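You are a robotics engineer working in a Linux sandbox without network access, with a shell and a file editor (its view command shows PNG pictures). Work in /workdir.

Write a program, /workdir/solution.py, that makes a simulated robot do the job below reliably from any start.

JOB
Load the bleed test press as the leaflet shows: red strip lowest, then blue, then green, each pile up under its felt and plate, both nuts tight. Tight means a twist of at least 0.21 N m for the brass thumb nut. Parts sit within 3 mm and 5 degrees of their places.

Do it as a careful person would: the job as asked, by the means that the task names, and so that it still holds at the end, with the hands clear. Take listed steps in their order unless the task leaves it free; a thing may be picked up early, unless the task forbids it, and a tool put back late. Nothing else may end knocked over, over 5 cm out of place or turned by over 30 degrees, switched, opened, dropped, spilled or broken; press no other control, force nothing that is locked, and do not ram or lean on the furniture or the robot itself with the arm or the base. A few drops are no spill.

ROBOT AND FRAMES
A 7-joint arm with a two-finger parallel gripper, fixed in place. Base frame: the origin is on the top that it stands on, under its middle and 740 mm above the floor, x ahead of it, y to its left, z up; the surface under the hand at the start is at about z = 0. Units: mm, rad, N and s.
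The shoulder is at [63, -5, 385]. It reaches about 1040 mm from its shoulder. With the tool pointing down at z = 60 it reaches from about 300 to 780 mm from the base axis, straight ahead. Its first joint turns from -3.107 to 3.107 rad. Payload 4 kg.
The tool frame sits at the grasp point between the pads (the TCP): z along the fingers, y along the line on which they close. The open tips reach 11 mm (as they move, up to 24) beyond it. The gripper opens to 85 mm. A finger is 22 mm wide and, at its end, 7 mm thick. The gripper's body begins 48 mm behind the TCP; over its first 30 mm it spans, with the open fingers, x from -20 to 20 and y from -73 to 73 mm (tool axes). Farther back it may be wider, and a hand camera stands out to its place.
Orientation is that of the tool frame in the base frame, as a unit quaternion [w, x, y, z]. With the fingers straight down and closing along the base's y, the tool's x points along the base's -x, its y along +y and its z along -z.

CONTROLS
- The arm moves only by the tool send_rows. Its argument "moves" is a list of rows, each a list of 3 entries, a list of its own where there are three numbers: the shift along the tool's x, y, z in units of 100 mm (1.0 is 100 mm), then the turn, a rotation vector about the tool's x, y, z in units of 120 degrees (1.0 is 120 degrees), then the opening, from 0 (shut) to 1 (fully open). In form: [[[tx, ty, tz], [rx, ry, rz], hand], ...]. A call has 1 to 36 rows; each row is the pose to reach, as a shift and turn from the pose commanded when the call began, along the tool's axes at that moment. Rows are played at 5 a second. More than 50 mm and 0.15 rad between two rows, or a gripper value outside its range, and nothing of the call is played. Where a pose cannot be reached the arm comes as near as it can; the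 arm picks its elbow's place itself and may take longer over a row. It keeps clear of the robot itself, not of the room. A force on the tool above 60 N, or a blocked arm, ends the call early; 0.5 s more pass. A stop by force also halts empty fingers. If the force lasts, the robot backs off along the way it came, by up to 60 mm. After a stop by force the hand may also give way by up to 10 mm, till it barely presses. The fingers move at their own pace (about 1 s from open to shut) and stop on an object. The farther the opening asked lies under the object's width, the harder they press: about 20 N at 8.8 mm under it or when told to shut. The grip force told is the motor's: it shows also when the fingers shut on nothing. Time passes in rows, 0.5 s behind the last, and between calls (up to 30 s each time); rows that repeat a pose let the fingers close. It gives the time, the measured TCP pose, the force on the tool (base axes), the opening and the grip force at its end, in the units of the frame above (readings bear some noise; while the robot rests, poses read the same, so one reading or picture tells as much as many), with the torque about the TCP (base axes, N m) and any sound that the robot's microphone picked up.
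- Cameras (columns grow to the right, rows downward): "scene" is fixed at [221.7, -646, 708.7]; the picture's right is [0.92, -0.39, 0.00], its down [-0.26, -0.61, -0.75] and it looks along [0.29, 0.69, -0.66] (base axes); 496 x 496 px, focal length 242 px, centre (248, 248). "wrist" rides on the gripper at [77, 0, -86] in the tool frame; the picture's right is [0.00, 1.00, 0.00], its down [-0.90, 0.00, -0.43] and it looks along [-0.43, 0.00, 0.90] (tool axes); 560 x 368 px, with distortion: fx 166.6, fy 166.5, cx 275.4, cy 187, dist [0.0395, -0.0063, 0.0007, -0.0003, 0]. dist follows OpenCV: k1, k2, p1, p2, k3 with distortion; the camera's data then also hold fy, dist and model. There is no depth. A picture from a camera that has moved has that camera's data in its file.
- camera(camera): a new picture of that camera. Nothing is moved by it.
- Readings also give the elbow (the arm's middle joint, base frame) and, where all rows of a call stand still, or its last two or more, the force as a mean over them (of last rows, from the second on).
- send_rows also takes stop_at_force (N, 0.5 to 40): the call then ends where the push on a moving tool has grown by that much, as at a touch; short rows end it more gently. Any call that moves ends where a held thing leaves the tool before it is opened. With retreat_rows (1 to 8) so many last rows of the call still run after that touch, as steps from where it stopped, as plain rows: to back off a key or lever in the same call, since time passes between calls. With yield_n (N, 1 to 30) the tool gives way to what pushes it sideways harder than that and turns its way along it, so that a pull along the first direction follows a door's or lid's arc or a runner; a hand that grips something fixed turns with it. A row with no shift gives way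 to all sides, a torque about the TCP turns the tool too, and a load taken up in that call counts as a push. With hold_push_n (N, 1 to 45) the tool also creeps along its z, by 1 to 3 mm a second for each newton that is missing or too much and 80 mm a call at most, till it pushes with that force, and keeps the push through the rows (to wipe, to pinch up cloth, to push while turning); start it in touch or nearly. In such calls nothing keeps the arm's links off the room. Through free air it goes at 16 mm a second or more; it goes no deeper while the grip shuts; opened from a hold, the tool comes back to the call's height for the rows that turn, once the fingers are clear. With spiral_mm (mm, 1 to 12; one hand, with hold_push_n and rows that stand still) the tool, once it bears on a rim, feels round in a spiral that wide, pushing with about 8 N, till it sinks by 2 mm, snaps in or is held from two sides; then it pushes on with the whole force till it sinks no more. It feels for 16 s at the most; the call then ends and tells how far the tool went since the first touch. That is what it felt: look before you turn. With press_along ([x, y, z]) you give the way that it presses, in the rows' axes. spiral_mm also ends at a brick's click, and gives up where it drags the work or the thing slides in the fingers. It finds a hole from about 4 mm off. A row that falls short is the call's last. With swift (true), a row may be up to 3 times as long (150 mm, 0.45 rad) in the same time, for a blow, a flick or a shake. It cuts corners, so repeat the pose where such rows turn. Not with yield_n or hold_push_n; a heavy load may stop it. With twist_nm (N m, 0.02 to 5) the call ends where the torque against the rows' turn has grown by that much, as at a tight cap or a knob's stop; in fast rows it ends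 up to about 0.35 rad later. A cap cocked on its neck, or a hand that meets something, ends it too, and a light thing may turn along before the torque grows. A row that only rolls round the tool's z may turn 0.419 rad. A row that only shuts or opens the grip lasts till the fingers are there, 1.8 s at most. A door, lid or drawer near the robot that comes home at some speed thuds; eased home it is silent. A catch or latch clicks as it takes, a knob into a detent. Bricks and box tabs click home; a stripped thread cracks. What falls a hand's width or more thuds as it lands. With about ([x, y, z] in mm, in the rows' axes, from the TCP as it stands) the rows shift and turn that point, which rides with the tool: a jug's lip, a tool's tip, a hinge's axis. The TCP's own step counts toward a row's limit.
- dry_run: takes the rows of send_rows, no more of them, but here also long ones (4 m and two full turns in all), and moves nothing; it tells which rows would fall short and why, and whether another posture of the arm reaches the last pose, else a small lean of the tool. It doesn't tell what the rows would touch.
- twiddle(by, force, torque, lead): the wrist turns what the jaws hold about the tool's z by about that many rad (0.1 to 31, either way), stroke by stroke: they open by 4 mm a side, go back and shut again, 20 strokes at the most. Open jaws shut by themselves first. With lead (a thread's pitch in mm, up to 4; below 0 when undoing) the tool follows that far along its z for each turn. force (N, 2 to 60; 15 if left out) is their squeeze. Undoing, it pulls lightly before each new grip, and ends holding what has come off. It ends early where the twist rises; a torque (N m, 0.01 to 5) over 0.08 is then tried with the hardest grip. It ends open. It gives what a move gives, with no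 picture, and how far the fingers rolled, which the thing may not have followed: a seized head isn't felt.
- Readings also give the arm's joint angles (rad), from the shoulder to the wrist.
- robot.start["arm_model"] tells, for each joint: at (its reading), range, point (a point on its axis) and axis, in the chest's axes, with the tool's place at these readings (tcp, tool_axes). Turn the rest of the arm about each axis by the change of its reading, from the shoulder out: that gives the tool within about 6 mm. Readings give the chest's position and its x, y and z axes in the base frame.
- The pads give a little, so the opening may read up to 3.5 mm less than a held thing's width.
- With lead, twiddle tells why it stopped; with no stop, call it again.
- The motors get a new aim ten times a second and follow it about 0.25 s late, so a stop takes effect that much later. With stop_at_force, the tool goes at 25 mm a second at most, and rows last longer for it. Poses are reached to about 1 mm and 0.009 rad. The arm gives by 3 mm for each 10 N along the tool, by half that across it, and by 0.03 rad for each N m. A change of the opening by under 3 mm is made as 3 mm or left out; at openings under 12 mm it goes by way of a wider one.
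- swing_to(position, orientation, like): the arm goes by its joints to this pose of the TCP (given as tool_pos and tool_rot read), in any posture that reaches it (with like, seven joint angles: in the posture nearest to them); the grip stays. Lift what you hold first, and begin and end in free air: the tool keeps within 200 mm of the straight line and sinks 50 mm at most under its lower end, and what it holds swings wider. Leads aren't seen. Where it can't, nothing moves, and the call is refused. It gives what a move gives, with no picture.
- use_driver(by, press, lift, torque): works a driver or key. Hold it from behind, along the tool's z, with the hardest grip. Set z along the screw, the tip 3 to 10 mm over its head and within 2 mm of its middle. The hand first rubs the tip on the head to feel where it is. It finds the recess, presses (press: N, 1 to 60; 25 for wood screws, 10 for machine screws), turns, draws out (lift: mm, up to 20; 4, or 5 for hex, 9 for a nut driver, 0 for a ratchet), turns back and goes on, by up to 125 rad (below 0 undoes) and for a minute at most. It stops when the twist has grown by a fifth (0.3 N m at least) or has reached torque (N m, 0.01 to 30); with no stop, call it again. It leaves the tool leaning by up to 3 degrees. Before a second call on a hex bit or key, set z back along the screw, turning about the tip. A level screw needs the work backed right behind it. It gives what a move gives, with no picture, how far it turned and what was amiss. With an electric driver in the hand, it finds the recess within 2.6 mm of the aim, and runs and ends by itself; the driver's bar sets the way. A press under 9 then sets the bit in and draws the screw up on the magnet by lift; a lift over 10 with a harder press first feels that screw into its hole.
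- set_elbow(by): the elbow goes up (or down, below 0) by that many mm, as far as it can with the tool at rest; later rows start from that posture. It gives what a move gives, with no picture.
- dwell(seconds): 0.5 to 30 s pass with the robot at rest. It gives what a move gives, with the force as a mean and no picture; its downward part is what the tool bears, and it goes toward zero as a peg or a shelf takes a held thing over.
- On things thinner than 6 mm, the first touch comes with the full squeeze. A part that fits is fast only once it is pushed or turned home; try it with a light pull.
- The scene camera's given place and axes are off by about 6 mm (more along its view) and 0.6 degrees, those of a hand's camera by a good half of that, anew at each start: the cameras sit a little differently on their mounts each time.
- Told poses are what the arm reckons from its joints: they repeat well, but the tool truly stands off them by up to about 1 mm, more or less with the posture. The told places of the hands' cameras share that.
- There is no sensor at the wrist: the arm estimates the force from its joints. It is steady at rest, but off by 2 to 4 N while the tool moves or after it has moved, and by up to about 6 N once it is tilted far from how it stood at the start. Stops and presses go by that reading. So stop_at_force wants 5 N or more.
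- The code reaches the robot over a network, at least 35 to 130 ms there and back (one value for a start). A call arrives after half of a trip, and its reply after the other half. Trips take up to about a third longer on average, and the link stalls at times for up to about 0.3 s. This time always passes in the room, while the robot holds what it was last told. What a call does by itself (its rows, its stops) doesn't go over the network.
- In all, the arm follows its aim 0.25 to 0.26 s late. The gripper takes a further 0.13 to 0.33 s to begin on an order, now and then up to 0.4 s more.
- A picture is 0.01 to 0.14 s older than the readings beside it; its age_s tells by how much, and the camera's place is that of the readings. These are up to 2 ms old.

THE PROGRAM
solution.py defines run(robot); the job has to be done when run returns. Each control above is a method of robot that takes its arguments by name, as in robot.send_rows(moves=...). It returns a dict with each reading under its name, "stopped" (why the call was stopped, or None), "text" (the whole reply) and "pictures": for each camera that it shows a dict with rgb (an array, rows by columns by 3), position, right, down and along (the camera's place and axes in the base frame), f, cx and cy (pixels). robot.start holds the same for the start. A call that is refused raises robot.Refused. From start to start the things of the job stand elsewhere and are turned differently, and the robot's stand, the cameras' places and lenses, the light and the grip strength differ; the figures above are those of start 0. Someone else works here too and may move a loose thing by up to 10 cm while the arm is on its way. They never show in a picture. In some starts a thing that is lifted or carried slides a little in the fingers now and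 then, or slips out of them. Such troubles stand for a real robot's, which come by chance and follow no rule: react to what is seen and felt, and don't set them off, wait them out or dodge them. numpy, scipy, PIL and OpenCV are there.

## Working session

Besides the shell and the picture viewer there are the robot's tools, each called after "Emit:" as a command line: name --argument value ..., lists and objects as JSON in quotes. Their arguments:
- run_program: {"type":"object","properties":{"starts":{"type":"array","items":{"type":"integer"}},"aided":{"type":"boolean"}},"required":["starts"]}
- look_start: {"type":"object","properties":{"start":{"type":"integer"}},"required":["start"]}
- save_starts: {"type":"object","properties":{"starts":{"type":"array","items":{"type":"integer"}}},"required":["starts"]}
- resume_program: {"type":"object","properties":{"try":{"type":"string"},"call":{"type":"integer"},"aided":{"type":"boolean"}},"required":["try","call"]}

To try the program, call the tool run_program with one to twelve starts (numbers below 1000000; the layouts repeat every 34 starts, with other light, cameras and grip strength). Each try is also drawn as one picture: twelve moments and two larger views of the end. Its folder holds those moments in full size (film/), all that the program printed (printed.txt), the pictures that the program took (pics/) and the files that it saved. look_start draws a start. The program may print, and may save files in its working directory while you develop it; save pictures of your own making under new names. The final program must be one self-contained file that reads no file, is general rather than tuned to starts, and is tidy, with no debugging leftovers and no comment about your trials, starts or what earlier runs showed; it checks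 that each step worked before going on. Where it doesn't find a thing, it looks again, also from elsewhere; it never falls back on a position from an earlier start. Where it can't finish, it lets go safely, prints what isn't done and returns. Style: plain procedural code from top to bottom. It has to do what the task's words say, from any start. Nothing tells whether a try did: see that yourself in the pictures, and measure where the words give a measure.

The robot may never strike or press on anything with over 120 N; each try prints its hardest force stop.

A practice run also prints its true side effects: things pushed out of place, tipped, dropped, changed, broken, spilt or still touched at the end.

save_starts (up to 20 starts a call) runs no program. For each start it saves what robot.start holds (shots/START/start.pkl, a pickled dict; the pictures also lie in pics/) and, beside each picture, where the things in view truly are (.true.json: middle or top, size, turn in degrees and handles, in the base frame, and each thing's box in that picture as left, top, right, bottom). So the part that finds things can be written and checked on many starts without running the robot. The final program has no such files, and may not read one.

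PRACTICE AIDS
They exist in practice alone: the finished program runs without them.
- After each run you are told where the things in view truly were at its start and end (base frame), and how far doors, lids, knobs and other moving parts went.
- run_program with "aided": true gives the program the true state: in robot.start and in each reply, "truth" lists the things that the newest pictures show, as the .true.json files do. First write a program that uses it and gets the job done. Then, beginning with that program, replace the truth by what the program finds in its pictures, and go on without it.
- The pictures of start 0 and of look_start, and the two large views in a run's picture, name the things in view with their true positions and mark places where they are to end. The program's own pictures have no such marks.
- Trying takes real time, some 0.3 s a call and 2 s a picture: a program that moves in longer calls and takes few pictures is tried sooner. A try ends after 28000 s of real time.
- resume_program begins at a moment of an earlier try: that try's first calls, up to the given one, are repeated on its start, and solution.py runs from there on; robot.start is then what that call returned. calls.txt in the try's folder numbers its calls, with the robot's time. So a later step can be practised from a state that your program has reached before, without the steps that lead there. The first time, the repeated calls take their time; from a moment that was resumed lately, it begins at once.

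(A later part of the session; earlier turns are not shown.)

```bash
cd /workdir; f(){ awk -v a=$2 -v b=$3 '$1>=a && $1<=b' runs/021_start$1/log.txt | grep -v "spot\|search_near" | cut -c1-175; }; f 11 270 375; f 12 405 520; grep -h "follow_press" runs/021_*/log.txt | awk '{for(i=1;i<=NF;i++) if($i ~ /^s[01]\./) print $i}' | sort | uniq -c | head -20
```

```text
 278.0 PICK plate True op 56.1 grip 22.2 tip -6.6
 280.2   fit measure_hold plate v 32 (431.1 131.4 133.1 y0.3 t7.9) s0.75 m0.70 err[1.2 0.3 z1.5 y0.3] tilt 1
 280.2   fit measure_hold plate v 32 (431.4 131.3 131.9 y0.2 t0.2) s0.57 m0.57 err[1.4 0.3 z0.4 y0.2] tilt 1
 280.2   hold (431.4 131.2 131.9 y-0.0 t0.2) err[1.4 0.2 z0.4 y-0.0] tilt 1 tip -6.7 op 56.1
 280.2   fit follow_press press v 32 (430.4 249.5 0.0 y-0.1 t0.0) s0.25 m0.25 err[0.4 -0.5 z0.0 y-0.1] tilt 0
 280.2 PUT plate False
 317.3   fit survey_press press v 36 (430.2 249.7 0.0 y0.1 t0.0) s1.00 m1.00 err[0.2 -0.3 z0.0 y0.1] tilt 0
 317.3 SURVEY (430.2 249.7 0.0 y0.1 t0.0) err[0.2 -0.3 z0.0 y0.1] tilt 0
 335.0 FOUND plate (195.7 221.9 17.2 y10.7 t0.4) err[0.6 -0.3 z-0.3 y-0.3] tilt 0
 335.0   fit askew_top felt v 36 (429.7 249.8 49.0 y0.2 t0.0) s0.98 m0.98 err[0.7 -0.2 z0.0 y0.2] tilt 0
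 342.4 PLAN plate cost 6 lean 4 along -0 side 20 (195.7 221.9 17.2 y10.7 t0.4)
 347.7   fit locate plate v 41 (196.1 221.9 17.2 y10.6 t0.4) s0.61 m0.61 err[1.0 -0.3 z-0.3 y-0.4] tilt 0
 347.7 PLAN plate cost 6 lean 4 along -0 side 20 (196.1 221.9 17.2 y10.6 t0.4)
 350.3   fit locate plate v 42 (196.4 222.1 17.2 y10.5 t0.4) s0.75 m0.75 err[1.4 -0.2 z-0.3 y-0.5] tilt 0
 359.4 PICK plate True op 56.1 grip 21.9 tip -6.4
 361.7   fit measure_hold plate v 43 (430.3 131.5 132.8 y0.4 t1.0) s0.75 m0.75 err[1.3 0.5 z1.3 y0.4] tilt 1
 361.7   fit measure_hold plate v 43 (430.3 131.6 131.6 y0.3 t0.2) s0.64 m0.64 err[1.3 0.5 z0.1 y0.3] tilt 1
 361.7   hold (430.3 131.4 131.6 y0.2 t0.2) err[1.3 0.4 z0.1 y0.2] tilt 1 tip -6.4 op 56.1
 361.7   fit follow_press press v 43 (429.9 249.5 0.0 y0.1 t0.0) s0.25 m0.25 err[-0.1 -0.5 z0.0 y0.1] tilt 0
 413.2 PICK plate True op 56.1 grip 30.0 tip -5.8
 419.0   fit measure_hold plate v 43 (274.4 -460.4 131.1 y-45.0 t2.0) s0.65 m0.65 err[-1.0 -0.0 z-0.4 y0.0] tilt 0
 419.0   fit measure_hold plate v 43 (275.0 -461.3 131.4 y-45.1 t0.2) s0.61 m0.61 err[0.2 -0.2 z-0.1 y-0.1] tilt 0
 419.0   hold (275.0 -461.2 131.4 y-44.9 t0.2) err[0.2 -0.1 z-0.1 y0.1] tilt 0 tip -5.8 op 56.1
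 419.0   fit follow_press press v 43 (191.2 -544.4 0.0 y135.1 t0.0) s0.00 m0.00 err[-0.4 0.2 z0.0 y0.1] tilt 0
 419.0 PUT plate False
 460.0   fit survey_press press v 47 (191.2 -544.5 0.0 y135.1 t0.0) s0.95 m0.95 err[-0.5 0.2 z0.0 y0.1] tilt 0
 460.0 SURVEY (191.2 -544.5 0.0 y135.1 t0.0) err[-0.5 0.2 z0.0 y0.1] tilt 0
 460.0   TRAVEL False (348.6 -775.1 175.0 y164.4 t0.0) want None got [-1.3  0.8  0.1  1.4 -0.   0.9 -2.2]
 460.0   TRAVEL False (317.1 -729.0 175.0 y163.4 t0.0) want None got [-1.3  0.8  0.1  1.4 -0.   0.9 -2.2]
 463.9   TRAVEL False (348.6 -775.1 175.0 y-112.5 t0.0) want None got [-1.2  1.3  0.1  0.3 -0.1  1.5 -2.2]
 463.9   TRAVEL False (317.1 -729.0 175.0 y-113.5 t0.0) want None got [-1.2  1.3  0.1  0.3 -0.1  1.5 -2.2]
 469.1   TRAVEL False (348.6 -775.1 175.0 y-26.6 t0.0) want None got [-1.3  1.3 -0.1  0.3  0.1  1.5 -0.8]
 469.1   TRAVEL False (317.1 -729.0 175.0 y-27.6 t0.0) want None got [-1.3  1.3 -0.1  0.3  0.1  1.5 -0.8]
 474.5   TRAVEL False (348.6 -775.1 175.0 y56.5 t0.0) want None got [-1.3  1.3 -0.   0.3  0.   1.5  0.7]
 474.5   TRAVEL False (317.1 -729.0 175.0 y55.5 t0.0) want None got [-1.3  1.3 -0.   0.3  0.   1.5  0.7]
 479.8 FOUND plate (349.3 -774.8 17.0 y151.9 t0.5) err[-0.2 -0.3 z-0.5 y-0.1] tilt 0
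 479.8   fit askew_top felt v 47 (191.5 -544.0 69.0 y135.7 t0.0) s0.82 m0.82 err[-0.4 -0.3 z1.0 y-0.3] tilt 0
 485.8 PLAN plate cost 25 lean -36 along 1 side 0 (349.3 -774.8 17.0 y151.9 t0.5)
 491.6   fit locate plate v 52 (348.9 -774.9 17.0 y152.0 t0.5) s0.89 m0.89 err[0.1 -0.0 z-0.5 y-0.0] tilt 0
 491.6 PLAN plate cost 25 lean -36 along 1 side 0 (348.9 -774.9 17.0 y152.0 t0.5)
 496.5   fit locate plate v 53 (348.5 -774.5 17.0 y151.9 t0.5) s0.57 m0.57 err[0.6 -0.2 z-0.5 y-0.1] tilt 0
 505.2 PICK plate True op 56.1 grip 29.1 tip -6.7
 511.4   fit measure_hold plate v 54 (274.2 -460.7 133.0 y-45.0 t0.4) s0.67 m0.67 err[-1.5 0.3 z1.5 y-0.0] tilt 0
 511.4   fit measure_hold plate v 54 (274.2 -461.0 132.4 y-44.9 t0.4) s0.67 m0.67 err[-1.3 0.2 z0.9 y0.1] tilt 0
 511.4   hold (274.3 -461.0 132.4 y-44.9 t0.4) err[-1.3 0.2 z0.9 y0.1] tilt 0 tip -6.9 op 56.1
 511.4   fit follow_press press v 54 (191.2 -544.5 0.0 y135.1 t0.0) s0.00 m0.00 err[-0.5 0.2 z0.0 y0.1] tilt 0
      3 s0.00
     12 s0.25
     50 s0.50
      1 s0.55
      1 s0.60
      8 s0.75
      3 s0.77
      3 s0.80
      3 s0.83
      2 s0.85
     12 s0.88
      2 s0.89
      2 s0.90
      2 s0.91
      1 s0.94
      5 s0.95
      2 s0.96
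      3 s0.98
    159 s1.00
```

```bash
cd /workdir && ls && wc -l src/* && cat build.sh && cat src/a_head.py
```

```text
build.sh
d0.npy
dev.py
devlib.py
e1.py
e2.py
e3.py
eyes.pkl
hold.pkl
kin0.py
lay.py
m1.py
m2.py
mkres.py
mont.py
nuts.py
pics
rel.py
runs
shots
solution.py
src
src_v1
src_v2
src_v3
start0
sv.py
t1.py
t10.py
t11.py
t12.py
t13.py
t14.py
t15.py
t16.py
t17.py
t18.py
t19.py
t2.py
t20.py
t21.py
t22.py
t23.py
t24.py
t25.py
t3.py
t4.py
t5.py
t6.py
t7.py
t8.py
t9.py
tab.py
tplan.py
tr.py
vis0.py
x1.py
   96 src/a_head.py
  154 src/b_arm.py
   93 src/c_move.py
  138 src/d_see.py
  164 src/d_tfit.py
   88 src/e_plan.py
  469 src/f_steps.py
   65 src/z_debug.py
 1267 total
#!/bin/bash
cd /workdir; if [ "$1" = final ]; then cat src/[a-y]_*.py > solution.py; else cat src/[a-z]_*.py > solution.py; fi; python3 -c "import ast;ast.parse(open('/workdir/solution.py').read())"; wc -l solution.py
"""Load the bleed test press: strip, felt and plate three times, then the bar, then both nuts.

Lengths are in mm and angles in rad. A pose is a 4 x 4 matrix in the base frame. The frame of a
part lies in the middle of its underside, with x along its length and z up.
"""
from types import SimpleNamespace as Record

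import cv2
import numpy as np
from scipy.ndimage import gaussian_filter1d, map_coordinates
from scipy.optimize import least_squares
from scipy.spatial.transform import Rotation

# size: outer measures. width: what the jaws hold. tip: height of the finger tips over the underside.
# rest: height of the underside where the thing is laid out. holes: the x and z of each. rim: length, width
# and height of the top's edge as pictures show it. foot: height of the edge that they show at a near side.
STRIP = dict(size=(90, 40, 11), width=40, tip=-1.5, rest=17, holes=(), rim=(88, 38.5, 10.3), foot=0.5)
KINDS = {
    "red strip": Record(**STRIP),
    "blue strip": Record(**STRIP),
    "green strip": Record(**STRIP),
    "felt": Record(size=(90, 40, 4), width=40, tip=-4, rest=17, holes=(), rim=(90, 39.5, 4), foot=4),
    "plate": Record(size=(140, 56, 5), width=56, tip=-6.5, rest=17, holes=((-58, 2), (58, 2)), rim=(140, 55.4, 5), foot=0),
    "bar": Record(size=(144, 44, 10), width=14, tip=11.5, rest=0, holes=((-58, 10), (58, 10)), rim=(144, 43.6, 10), foot=0),
    "nut": Record(size=(28, 28, 16), width=28, tip=3, rest=0, holes=((0, 16),), rim=(27.4, 27.4, 16), foot=7.5),
    "press": Record(size=(160, 85, 18), rest=0, rim=(158, 83.4, 18)),
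}
STACK = ["red strip", "felt", "plate", "blue strip", "felt", "plate", "green strip", "felt", "plate", "bar"]
POST_X, POST_TOP = 58.0, 110.0
THREAD, PITCH = 7.0, 1.25  # a nut drops on its post till it is THREAD over the bar
STROKE = 1.59  # the hand's roll in one stroke on a nut
# The twists (N m) that seat the nuts, tighten them and prove them, each with the most rounds that it is given.
TWISTS = ((0.26, 12), (0.33, 1), (0.26, 3))
TRAVEL_Z, BESIDE = 132.0, 118.0  # how high a part is carried, and how far from the press it is looked at
LEAFLET_LEAN = np.radians(25)
# The lower drawings on the leaflet: the place of each along it and up it, its width and its height.
DRAWINGS = [(-161, 48, 50, 50), (-80, 45, 48, 44), (20, 52, 72, 64), (141, 50, 110, 60)] + [(79 * k, 131, 52, 40) for k in range(-2, 3)]
PRESS_MARK = (94.6, 44.2, 18)  # the rectangle drawn on the press
FINGER = (9.8, -9.5, 42.3, 50.4, 9.4)  # an open finger's front, rear, inner and outer side and tip
DEGREES = np.array([1, 1, 1] + [np.pi / 180] * 3)

job = Record()


# ---------------------------------------------------------------- poses

def shift(x=0.0, y=0.0, z=0.0):
    pose = np.eye(4)
    pose[:3, 3] = x, y, z
    return pose


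def turn(x=0.0, y=0.0, z=0.0):
    pose = np.eye(4)
    pose[:3, :3] = Rotation.from_rotvec([x, y, z]).as_matrix()
    return pose


def nudge(sixes):
    """The pose for a shift and a turn vector, or the poses for rows of them."""
    poses = np.zeros(np.shape(sixes)[:-1] + (4, 4))
    poses[..., :3, :3] = Rotation.from_rotvec(sixes[..., 3:]).as_matrix()
    poses[..., :3, 3], poses[..., 3, 3] = sixes[..., :3], 1
    return poses


def six_of(pose):
    return np.r_[pose[:3, 3], Rotation.from_matrix(pose[:3, :3]).as_rotvec()]


def carry(pose, points):
    return points @ np.swapaxes(pose[..., :3, :3], -1, -2) + pose[..., None, :3, 3]


def yaw_of(pose):
    return np.arctan2(pose[..., 1, 0], pose[..., 0, 0])


def wrap(angle, period=2 * np.pi):
    return (angle + period / 2) % period - period / 2


def apart(a, b):
    return np.hypot(*(a[:2, 3] - b[:2, 3]))


def distance(a, b):
    return np.linalg.norm(a[:3, 3] - b[:3, 3])


inv = np.linalg.inv
DOWN = turn(x=np.pi)
HALF_TURN = turn(z=np.pi)
NO_LOAD = np.zeros((0, 4))
```

```bash
cd /workdir && cat src/f_steps.py
```

```text
# ---------------------------------------------------------------- taking stock

def upright(point, height, swivel=0.0):
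    """The tool pointing down over a point, its camera turned by swivel from straight away from the arm."""
    away = point[:2] - job.arm.points[0][:2]
    return shift(*point[:2], height) @ turn(z=np.arctan2(away[1], away[0]) + swivel) @ DOWN


def look_round(point, height):
    """Views with the camera on four sides of a point, from as near to it as the hand gets."""
    views = []
    for swivel in np.array([2.2, 0.75, -0.75, -2.2]) * (1 if job.joints[6] > 0 else -1):
        if any(travel(upright(point + part * (job.centre - point), height, swivel)) for part in (0, 0.2, 0.4, 0.6)):
            views.append(look())
    return views


def look_about():
    """Views from high over the table, beyond both ends of the press and on its free side."""
    points = [(job.press @ shift(x, y * away_from_leaflet()))[:3, 3] for x, y in ((-220, 30), (0, 180), (220, 30))]
    points.sort(key=lambda point: np.linalg.norm(point - job.tool[:3, 3]))
    rise(220)
    return [look() for point in points if any(travel(upright(point + part * (job.centre - point), 300)) for part in (0, 0.25, 0.5))]


def find_work_area(views):
    """The point between the specimens and the plates; where they don't show, one near the hand."""
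    spots = [spot(views, kind, job.tool[:3, 3], 600, KINDS[kind].rest, fixed_blocks())[0] for kind in ("green strip", "plate")]
    if min(score for score, _ in spots) < 0.25 or apart(spots[0][1], spots[1][1]) > 750:
        return job.tool[:3, 3] * 0.9
    return (spots[0][1][:3, 3] + spots[1][1][:3, 3]) / 2


def seat_camera(views):
    """Fit the hand camera's seat on the open fingers. Give a view, in the tool frame, in which only they are dark."""
    bright = np.sort([view.rgb for view in views], 0)[-2]
    fingers = Record(**{**vars(views[0]), "rgb": bright, "pose": np.eye(4), "opening": None})
    pose = best_outline([fingers], "fingers", np.eye(4), (4, 4, 7, 0, 0, 0))
    seen = fit([fingers], "fingers", pose, (3, 3, 3, 0, 0, 0.3))
    if seen.share > 0.7:
        job.eye = inv(seen.pose) @ job.eye
    return fingers


def find_press():
    """Find the press and the leaflet, and fit the hand camera's seat on the press. Give the views taken."""
    start = job.robot.start["pictures"]
    views = [as_view(start["scene"], False), as_view(start["wrist"], True)]
    set_jaws(85)
    for _ in range(4):
        rise(320)
        job.centre = find_work_area(views)
        high = look_round(job.centre, 320)
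        fingers = seat_camera(high) if len(high) > 1 else None
        for score, pose in spot(high, "press", job.centre, 260, 0, fixed_blocks(), 2) if fingers else ():
            rough = fit(high, "press", pose, (5, 5, 0, 0, 0, 3))
            if score > 0.35 and rough.share > 0.3:
                job.press, job.centre, eye = rough.pose, rough.pose[:3, 3], job.eye
                low = look_round(job.centre, 150)
                exact = fit(high + low, "press", job.press, (5, 5, 0, 0, 0, 3), (), (4, 3, 2, 1.5), fingers)
                if exact.share > 0.7:
                    job.press = exact.pose
                    job.leaflet = find_leaflet(high + low)
                    return high + low
                job.press, job.eye = None, eye
                break
        views = high + [look("scene")]
    raise RuntimeError("the press was not found")


def overlaps(pose, other, kind):
    length, width, _ = KINDS[kind].size
    x, y, _ = np.abs((inv(other) @ pose)[:3, 3])
    return x < length / 2 + 4 and y < width / 2 + 4


def take_stock(views):
    """Note where the parts are laid out, and the boards under them."""
    wanted = STACK + ["nut", "nut"]
    for kind in sorted(set(wanted)):
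        count = wanted.count(kind)
        for score, pose in spot(views, kind, job.centre, 470, KINDS[kind].rest, fixed_blocks(), count + 3):
            taken = overlaps(pose, job.press, "press") or any(overlaps(pose, part.pose, part.kind) for part in job.parts)
            if score > 0.42 and not taken and count:
                job.parts.append(Record(kind=kind, pose=pose))
                count -= 1
    job.boards = [block(part.pose, KINDS[part.kind].size[0], KINDS[part.kind].size[1] + 20, -17, -12)
                  for part in job.parts if KINDS[part.kind].rest]


# ---------------------------------------------------------------- looking again

def see_press(views, pose, hidden=()):
    stack = [block(pose, 142, 56, 19, job.level)] * (job.stacked > 2) + [block(pose, 92, 42, 19, job.level)] * (job.stacked > 0)
    return fit(views, "press", pose, (3, 3, 0, 0, 0, 2), stack + list(hidden))


def follow_press(view, hidden=()):
    """Follow the press, should it have shifted a little; tell whether the view shows it."""
    seen = see_press([view], job.press, hidden)
    if seen.share > 0.5 and apart(seen.pose, job.press) + 60 * abs(yaw_of(inv(job.press) @ seen.pose)) > 1.8:
        job.press = seen.pose
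    return seen.share > 0.4


def survey_press():
    """Measure the press anew from all sides, wherever it has been moved to. Give the views taken."""
    rise(175)
    set_jaws(85)
    for _ in range(3):
        views = look_round(job.centre, 175)
        seen = see_press(views, job.press)
        if seen.share > 0.6:
            job.press, job.centre = seen.pose, seen.pose[:3, 3]
            return views
        views += look_round(job.centre, 300)
        fits = [see_press(views, facing_like("press", pose, job.press)) for _, pose in spot(views, "press", job.centre, 160, 0, (), 3)]
        job.press = max(fits + [seen], key=lambda seen: seen.share).pose
        job.centre = job.press[:3, 3]
    raise RuntimeError("the press was lost from sight")


def see_part(views, kind, pose, spread):
    """Fit a part that lies within a spread of a pose."""
    spread, blocks = np.multiply(spread, [1, 1, 1, 1, 1, kind != "nut"]), post_blocks() * (kind != "nut")
    return fit(views, kind, best_outline(views, kind, pose, spread, blocks), np.minimum(spread, 3), blocks)


def is_known(kind, pose):
    """Whether a part at this pose would be another of its kind, loose or put in before."""
    others = [part.pose for part in job.parts if part.kind == kind]
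    others += [job.press @ shift(x, 0, job.level + THREAD) for x in job.nutted if kind == "nut"]
    buried = apart(pose, job.press) < 12 and pose[2, 3] < job.level - 4
    return buried or any(apart(pose, other) < 12 and abs(pose[2, 3] - other[2, 3]) < 3.5 + 6 * (kind == "nut") for other in others)


def search_near(views, kind, point):
    """The pose of a stray part that lies near a point in whatever way, or None."""
    undersides = {0, 9, 18, 27} | ({job.level, job.level + 8} if np.linalg.norm(point[:2] - job.centre[:2]) < 200 else set())
    spots = [pose for z in undersides for score, pose in spot(views, kind, point, 130, z, fixed_blocks(), 3) if score > 0.15]
    fits = [see_part(views, kind, pose, (3, 3, 4, 8, 6, 3)) for pose in spots]
    fits = [seen for seen in fits if seen.merit > 0.35 and seen.pose[2, 3] > -3 and not is_known(kind, seen.pose)]
    return max(fits, key=lambda seen: seen.merit).pose if fits else None


def search_widely(kind):
    """Look over the whole table for a stray part, and closely at the likeliest places."""
    views = look_round(job.centre, 320) + look_about() + [look("scene")]
    spots = [found for z in (0, 17) for found in spot(views, kind, job.centre, 470, z, fixed_blocks(), 6)]
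    tried = [part.pose for part in job.parts]
    for score, pose in sorted(spots, key=lambda found: -found[0]):
        if score > 0.15 and all(apart(pose, other) > 20 for other in tried) and len(tried) < len(job.parts) + 4:
            tried.append(pose)
            found = search_near(look_round(pose[:3, 3], 175), kind, pose[:3, 3])
            if found is not None:
                return found
    raise RuntimeError(f"a {kind} was not found")


def find_again(part, views):
    """Find a part that isn't where it was meant to be, beginning where it was last known and with views of the press."""
    point = part.pose[:3, 3]
    found = search_near(views if apart(part.pose, job.press) < 40 else look_round(point, 175), part.kind, point)
    part.pose = found if found is not None else search_widely(part.kind)


def at_seat(kind, pose, seat, within=2.1):
    off = six_of(inv(job.press @ seat) @ facing_like(kind, pose, job.press)) / DEGREES
    if KINDS[kind].holes:
        return np.hypot(*off[:2]) < 2.5 and abs(off[2]) < 4 and np.hypot(*off[3:5]) < 6
    return np.hypot(*off[:2]) < within and abs(off[2]) < 3 and np.linalg.norm(off[3:]) < within + 1.5


def askew_top(views, within):
    """The strip or felt that was put in last, if the views show that it has shifted or gone."""
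    kind = STACK[job.stacked - 1]
    if job.stacked and not KINDS[kind].holes:
        seat = shift(z=job.level - KINDS[kind].size[2])
        seen = see_part(views, kind, job.press @ seat, (4, 4, 0, 0, 0, 4))
        if seen.merit < 0.2 or seen.merit > 0.5 and not at_seat(kind, seen.pose, seat, within):
            return Record(kind=kind, pose=seen.pose)
    return None


# ---------------------------------------------------------------- picking up

def locate(part, spread):
    """Measure where a part lies under the hand; tell whether it is there."""
    seen = see_part([look()], part.kind, part.pose, (spread, spread, 0, 0, 0, 3))
    if seen.merit > 0.3:
        part.pose = seen.pose
    return seen.merit > 0.3


def holding(part):
    """Whether the fingers still hold the part, whose pose is noted as long as they do and where they lose it."""
    part.pose = job.tool @ inv(part.grasp)
    return abs(job.opening - KINDS[part.kind].width) < 4


def pick_up(part, seat):
    """Take up a part so that it can go to its seat in the press; tell whether that worked."""
    spec = KINDS[part.kind]
    set_jaws(spec.width + 16)
    plan = plan_move(part, seat)
    if plan.cost == np.inf or not travel(plan.path[0], plan.joints) or not locate(part, 5):
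        return False
    plan = plan_move(part, seat)
    if plan.cost == np.inf or not travel(plan.path[0], plan.joints):
        return False
    if not (move(*plan.path[1:3]) and locate(part, 2)):
        move(*plan.path[1::-1])
        return False
    pose = part.pose @ plan.facing
    path = pick_path(pose, plan.grasp, plan.sidestep)
    settle(path[2], 0.6)
    # The tips move forward as the jaws shut, so the open ones first feel whether there is room for that.
    growth = shift(z=tip_reach(spec.width) - tip_reach(job.opening) + 0.8)
    if not feel_to(path[3] @ growth, 2, 7):
        path[3] = path[3] @ shift(z=min((inv(path[3] @ growth) @ job.tool)[2, 3], 0))
    settle(path[3], 0.8)
    part.grasp = centred(inv(pose) @ job.tool)
    if tip_height(part.kind, part.grasp) < spec.size[2] + 16 * (part.kind == "bar") - 1.8:
        set_jaws(spec.width - 10 if spec.width > 20 else 0)
        if holding(part):
            part.home = part.home if part.home is not None else part.pose
            job.held = part
            return move(*path[2::-1], step=20) and holding(part)
        set_jaws(spec.width + 16)
    move(*path[2::-1])
    return False


def measure_hold(view, part):
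    """Note the grasp that the picture shows, since a part may slide and tip in the fingers."""
    kind, pose = part.kind, job.tool @ inv(part.grasp)
    loose = fit([view], kind, best_outline([view], kind, pose, (5, 0, 4, 3, 6, 0)), (3, 0.4, 3, 3, 4, 0.4))
    firm = fit([view], kind, best_outline([view], kind, pose, (4, 0, 0, 0, 0, 0)), (3, 0.4, 0.2, 0, 0.2, 0.4), (), (2.5, 1.5))
    seen = loose if loose.share > max(firm.share + 0.18, 0.5) else firm
    if seen.share > 0.35:
        part.grasp = centred(inv(seen.pose) @ job.tool)


def let_go():
    """Lay a part that is still held back where it came from, or else on the table under the hand, and lift the hand."""
    part, job.held = job.held, None
    if part is not None and holding(part):
        rise(TRAVEL_Z + 10)
        plan = plan_pick(Record(kind=part.kind, pose=part.home), part.grasp)
        path = plan.path
        if plan.cost == np.inf or not travel(path[0], plan.joints, load_balls(part.kind, part.grasp)):
            path = pick_path(shift(*part.pose[:2, 3]) @ turn(z=yaw_of(part.pose)), part.grasp, 0)
        if holding(part) and feel_to(path[1], 5, 8) and move(path[2]):
            feel_to(shift(z=0.5) @ path[3], 2, 6)
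        holding(part)
        set_jaws(KINDS[part.kind].width + 12)
        move(*[pose for pose in path[2::-1] if pose[2, 3] > job.tool[2, 3] - 1] or [job.tool])
    rise()


# ---------------------------------------------------------------- putting in

def work_down(part, place, height, step, aside):
    """Lower a held part over its place to a height, trying a little to each side where it catches on the posts.

    Give the place over which it got there, or None.
    """
    for x, y in ((0, 0), (1, 0), (-1, 0), (0, 1), (0, -1)):
        tried = place @ shift(x * aside, y * aside)
        over = tried @ shift(z=height - place[2, 3]) @ part.grasp
        if x or y:
            move(shift(z=3) @ job.tool)
            settle(shift(z=job.tool[2, 3] - over[2, 3]) @ over, 0.2)
        if feel_to(over, step, 6):
            return tried
        if not holding(part):
            break
    return None


def lower_onto_posts(part, place):
    """Thread a held part's holes over the posts and lower it to its place; tell whether it got there."""
    above = shift(z=POST_TOP + 8 - place[2, 3]) @ place @ part.grasp
    move(above, step=10)
    settle(above, 0.2)
    place = work_down(part, place, POST_TOP - 7, 1, 1.6)
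    if place is not None and part.kind != "nut":
        place = work_down(part, place, place[2, 3] + 7, 3, 1.0)
    if place is not None:
        move(shift(z=-2 if part.kind == "nut" else 0.5) @ place @ part.grasp, step=1.1, stop_at_force=6.5)
    return place is not None


def lower_between_posts(part, place):
    """Lower a held strip or felt till it, or the finger tips, are just over its bed; tell whether it got there."""
    lowest = shift(z=0.8 - min(tip_height(part.kind, part.grasp), 0)) @ place @ part.grasp
    move(shift(z=POST_TOP + 10 - place[2, 3]) @ place @ part.grasp)
    if not feel_to(shift(z=7) @ lowest, 5, 8):
        return False
    settle(shift(z=7) @ lowest)
    move(lowest, step=1, stop_at_force=7)
    return True


def put_in(part, seat):
    """Bring the held part to its seat in the press and let go; tell whether that worked."""
    kind = part.kind
    for _ in range(5):
        plan, planned = plan_place(kind, seat, part.grasp), part.grasp
        if plan.cost == np.inf or not travel(plan.path[0], plan.joints, load_balls(kind, planned)) or not holding(part):
            return False
        view = look()
        measure_hold(view, part)
        ready = follow_press(view, [part_block(kind, job.tool @ inv(part.grasp), 3)]) and askew_top([view], 4.5) is None
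        if not ready and not part.checked:
            part.checked = True
            return False
        if abs(six_of(inv(planned) @ part.grasp)[4]) > np.radians(4):
            continue
        place = job.press @ plan.seat
        above = place_path(place, part.grasp)[1]
        if not move(above):
            return False
        there = lower_onto_posts(part, place) if KINDS[kind].holes else lower_between_posts(part, place)
        if not holding(part):
            return False
        if there:
            job.held = None
            set_jaws(KINDS[kind].width + 12)
        move(shift(z=above[2, 3] - job.tool[2, 3]) @ job.tool, step=30 if there else 8)
        if there:
            return True
    return False


def lies_right(part, seat):
    """Look whether a strip or felt has come to lie on its seat; the posts see to that for the other parts."""
    if KINDS[part.kind].holes:
        return True
    seen = see_part([look()], part.kind, job.press @ seat, (3, 3, 0, 0, 0, 3))
    return seen.merit > 0.35 and at_seat(part.kind, seen.pose, seat)


def choose(kind, seat):
    """Of the parts of a kind, the one that is easiest to take."""
    parts = [part for part in job.parts if part.kind == kind]
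    if not parts:
        return Record(kind=kind, pose=search_widely(kind))
    part = min(parts, key=lambda part: plan_move(part, seat).cost) if parts[1:] else parts[0]
    job.parts = [other for other in job.parts if other is not part]
    return part


def bring(part, seat):
    """Get a part to its seat in the press, finding it again whenever it has been moved or has slipped away."""
    part.home, part.checked = None, False
    for _ in range(8):
        if pick_up(part, seat) and put_in(part, seat) and lies_right(part, seat):
            return
        let_go()
        views = survey_press()
        find_again(part, views)
        if at_seat(part.kind, part.pose, seat):
            return
        if apart(part.pose, job.press) < 90:
            part.checked = False
            continue
        top = askew_top(views, 2.4)
        if top is not None:
            job.stacked, job.level = job.stacked - 1, job.level - KINDS[top.kind].size[2]
            stack(top)
    raise RuntimeError(f"a {part.kind} could not be put in")


def stack(part):
    bring(part, shift(z=job.level))
    job.stacked, job.level = job.stacked + 1, job.level + KINDS[part.kind].size[2]


# ---------------------------------------------------------------- the nuts

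def nut_hold(x):
    """The tool's pose around the nut on a post, in the press's frame. A stroke from there keeps the fingers clear of the bar's rib."""
    side = facing_like("press", job.press, upright((job.press @ shift(x))[:3, 3], 0))
    return shift(x, 0, job.level + 6.5 + tip_reach(28)) @ inv(job.press) @ side @ turn(z=STROKE / 2) @ DOWN


def roll(angle, lead=0.0, wait=0):
    """Roll the tool about its own axis, following a thread's lead, after so many rows at rest."""
    angles = np.r_[np.zeros(wait), np.linspace(0, angle, int(abs(angle) / 0.3) + 2)[1:]]
    play([np.array([0, 0, lead * angle / (2 * np.pi), 0, 0, angle]) for angle in angles])


def grip_nut(x):
    """Shut the fingers on the nut on a post. Unless they are around it already, look first where the press stands."""
    hold = job.nutted[x]
    for attempt in range(4):
        if attempt:
            survey_press()
        if distance(job.tool, job.press @ hold) > 3:
            rise()
            set_jaws(38)
            seen = travel(job.press @ shift(z=40) @ hold) and (follow_press(look()) or attempt > 0)
            if not (seen and feel_to(job.press @ hold, 4, 8)):
                continue
        settle(job.press @ hold, 0.8)
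        set_jaws(0)
        if abs(job.opening - KINDS["nut"].width) < 4 and distance(job.tool, job.press @ hold) < 3:
            return
        set_jaws(38)
    raise RuntimeError("a nut could not be gripped on its post")


def run_down(x):
    """Turn a nut down its post, stroke by stroke, till it is close over the bar."""
    for _ in range(int(THREAD / PITCH * 2 * np.pi / STROKE)):
        grip_nut(x)
        roll(STROKE, PITCH)
        job.jaws = 38
        roll(-STROKE, wait=2)


def tighten(x, twist):
    """Give a nut a few strokes with a hard grip; tell whether it has come to stand a twist."""
    for _ in range(3):
        grip_nut(x)
        reply = job.robot.twiddle(by=1.0, force=20, torque=twist, lead=PITCH)
        note(reply)
        job.jaws = 38
        move(job.press @ job.nutted[x])
        if "torque asked" in (reply["stopped"] or ""):
            return True
    return False


def fasten_nuts():
    """Put both nuts on, run them down and tighten them by turns, so that the bar stays level."""
    posts = (POST_X, -POST_X)
    for x in posts:
        seat = shift(x, 0, job.level + THREAD)
        bring(choose("nut", seat), seat)
        job.nutted[x] = nut_hold(x)
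    for x in posts:
        run_down(x)
    for twist, rounds in TWISTS:
        tight = any(all([tighten(x, twist) for x in posts]) for _ in range(rounds))
    if not tight:
        raise RuntimeError("the nuts did not come tight")


# ---------------------------------------------------------------- the job

def run(robot):
    job.robot, job.arm = robot, read_arm_model(robot.start)
    note(robot.start)
    job.eye = inv(job.tool) @ seat_of(robot.start["pictures"]["wrist"])
    job.press = job.leaflet = job.held = None
    job.parts, job.boards, job.nutted = [], [], {}
    job.stacked, job.level = 0, KINDS["press"].size[2]
    try:
        take_stock(find_press() + look_about())
        for kind in STACK:
            stack(choose(kind, shift(z=job.level)))
        fasten_nuts()
        print("The press is loaded and both nuts are tight.")
    except (RuntimeError, robot.Refused) as trouble:
        let_go()
        print(f"Not done: {', '.join(STACK[job.stacked:] + ['tightening the nuts'])}. Reason: {trouble}.")
    rise(220)
```

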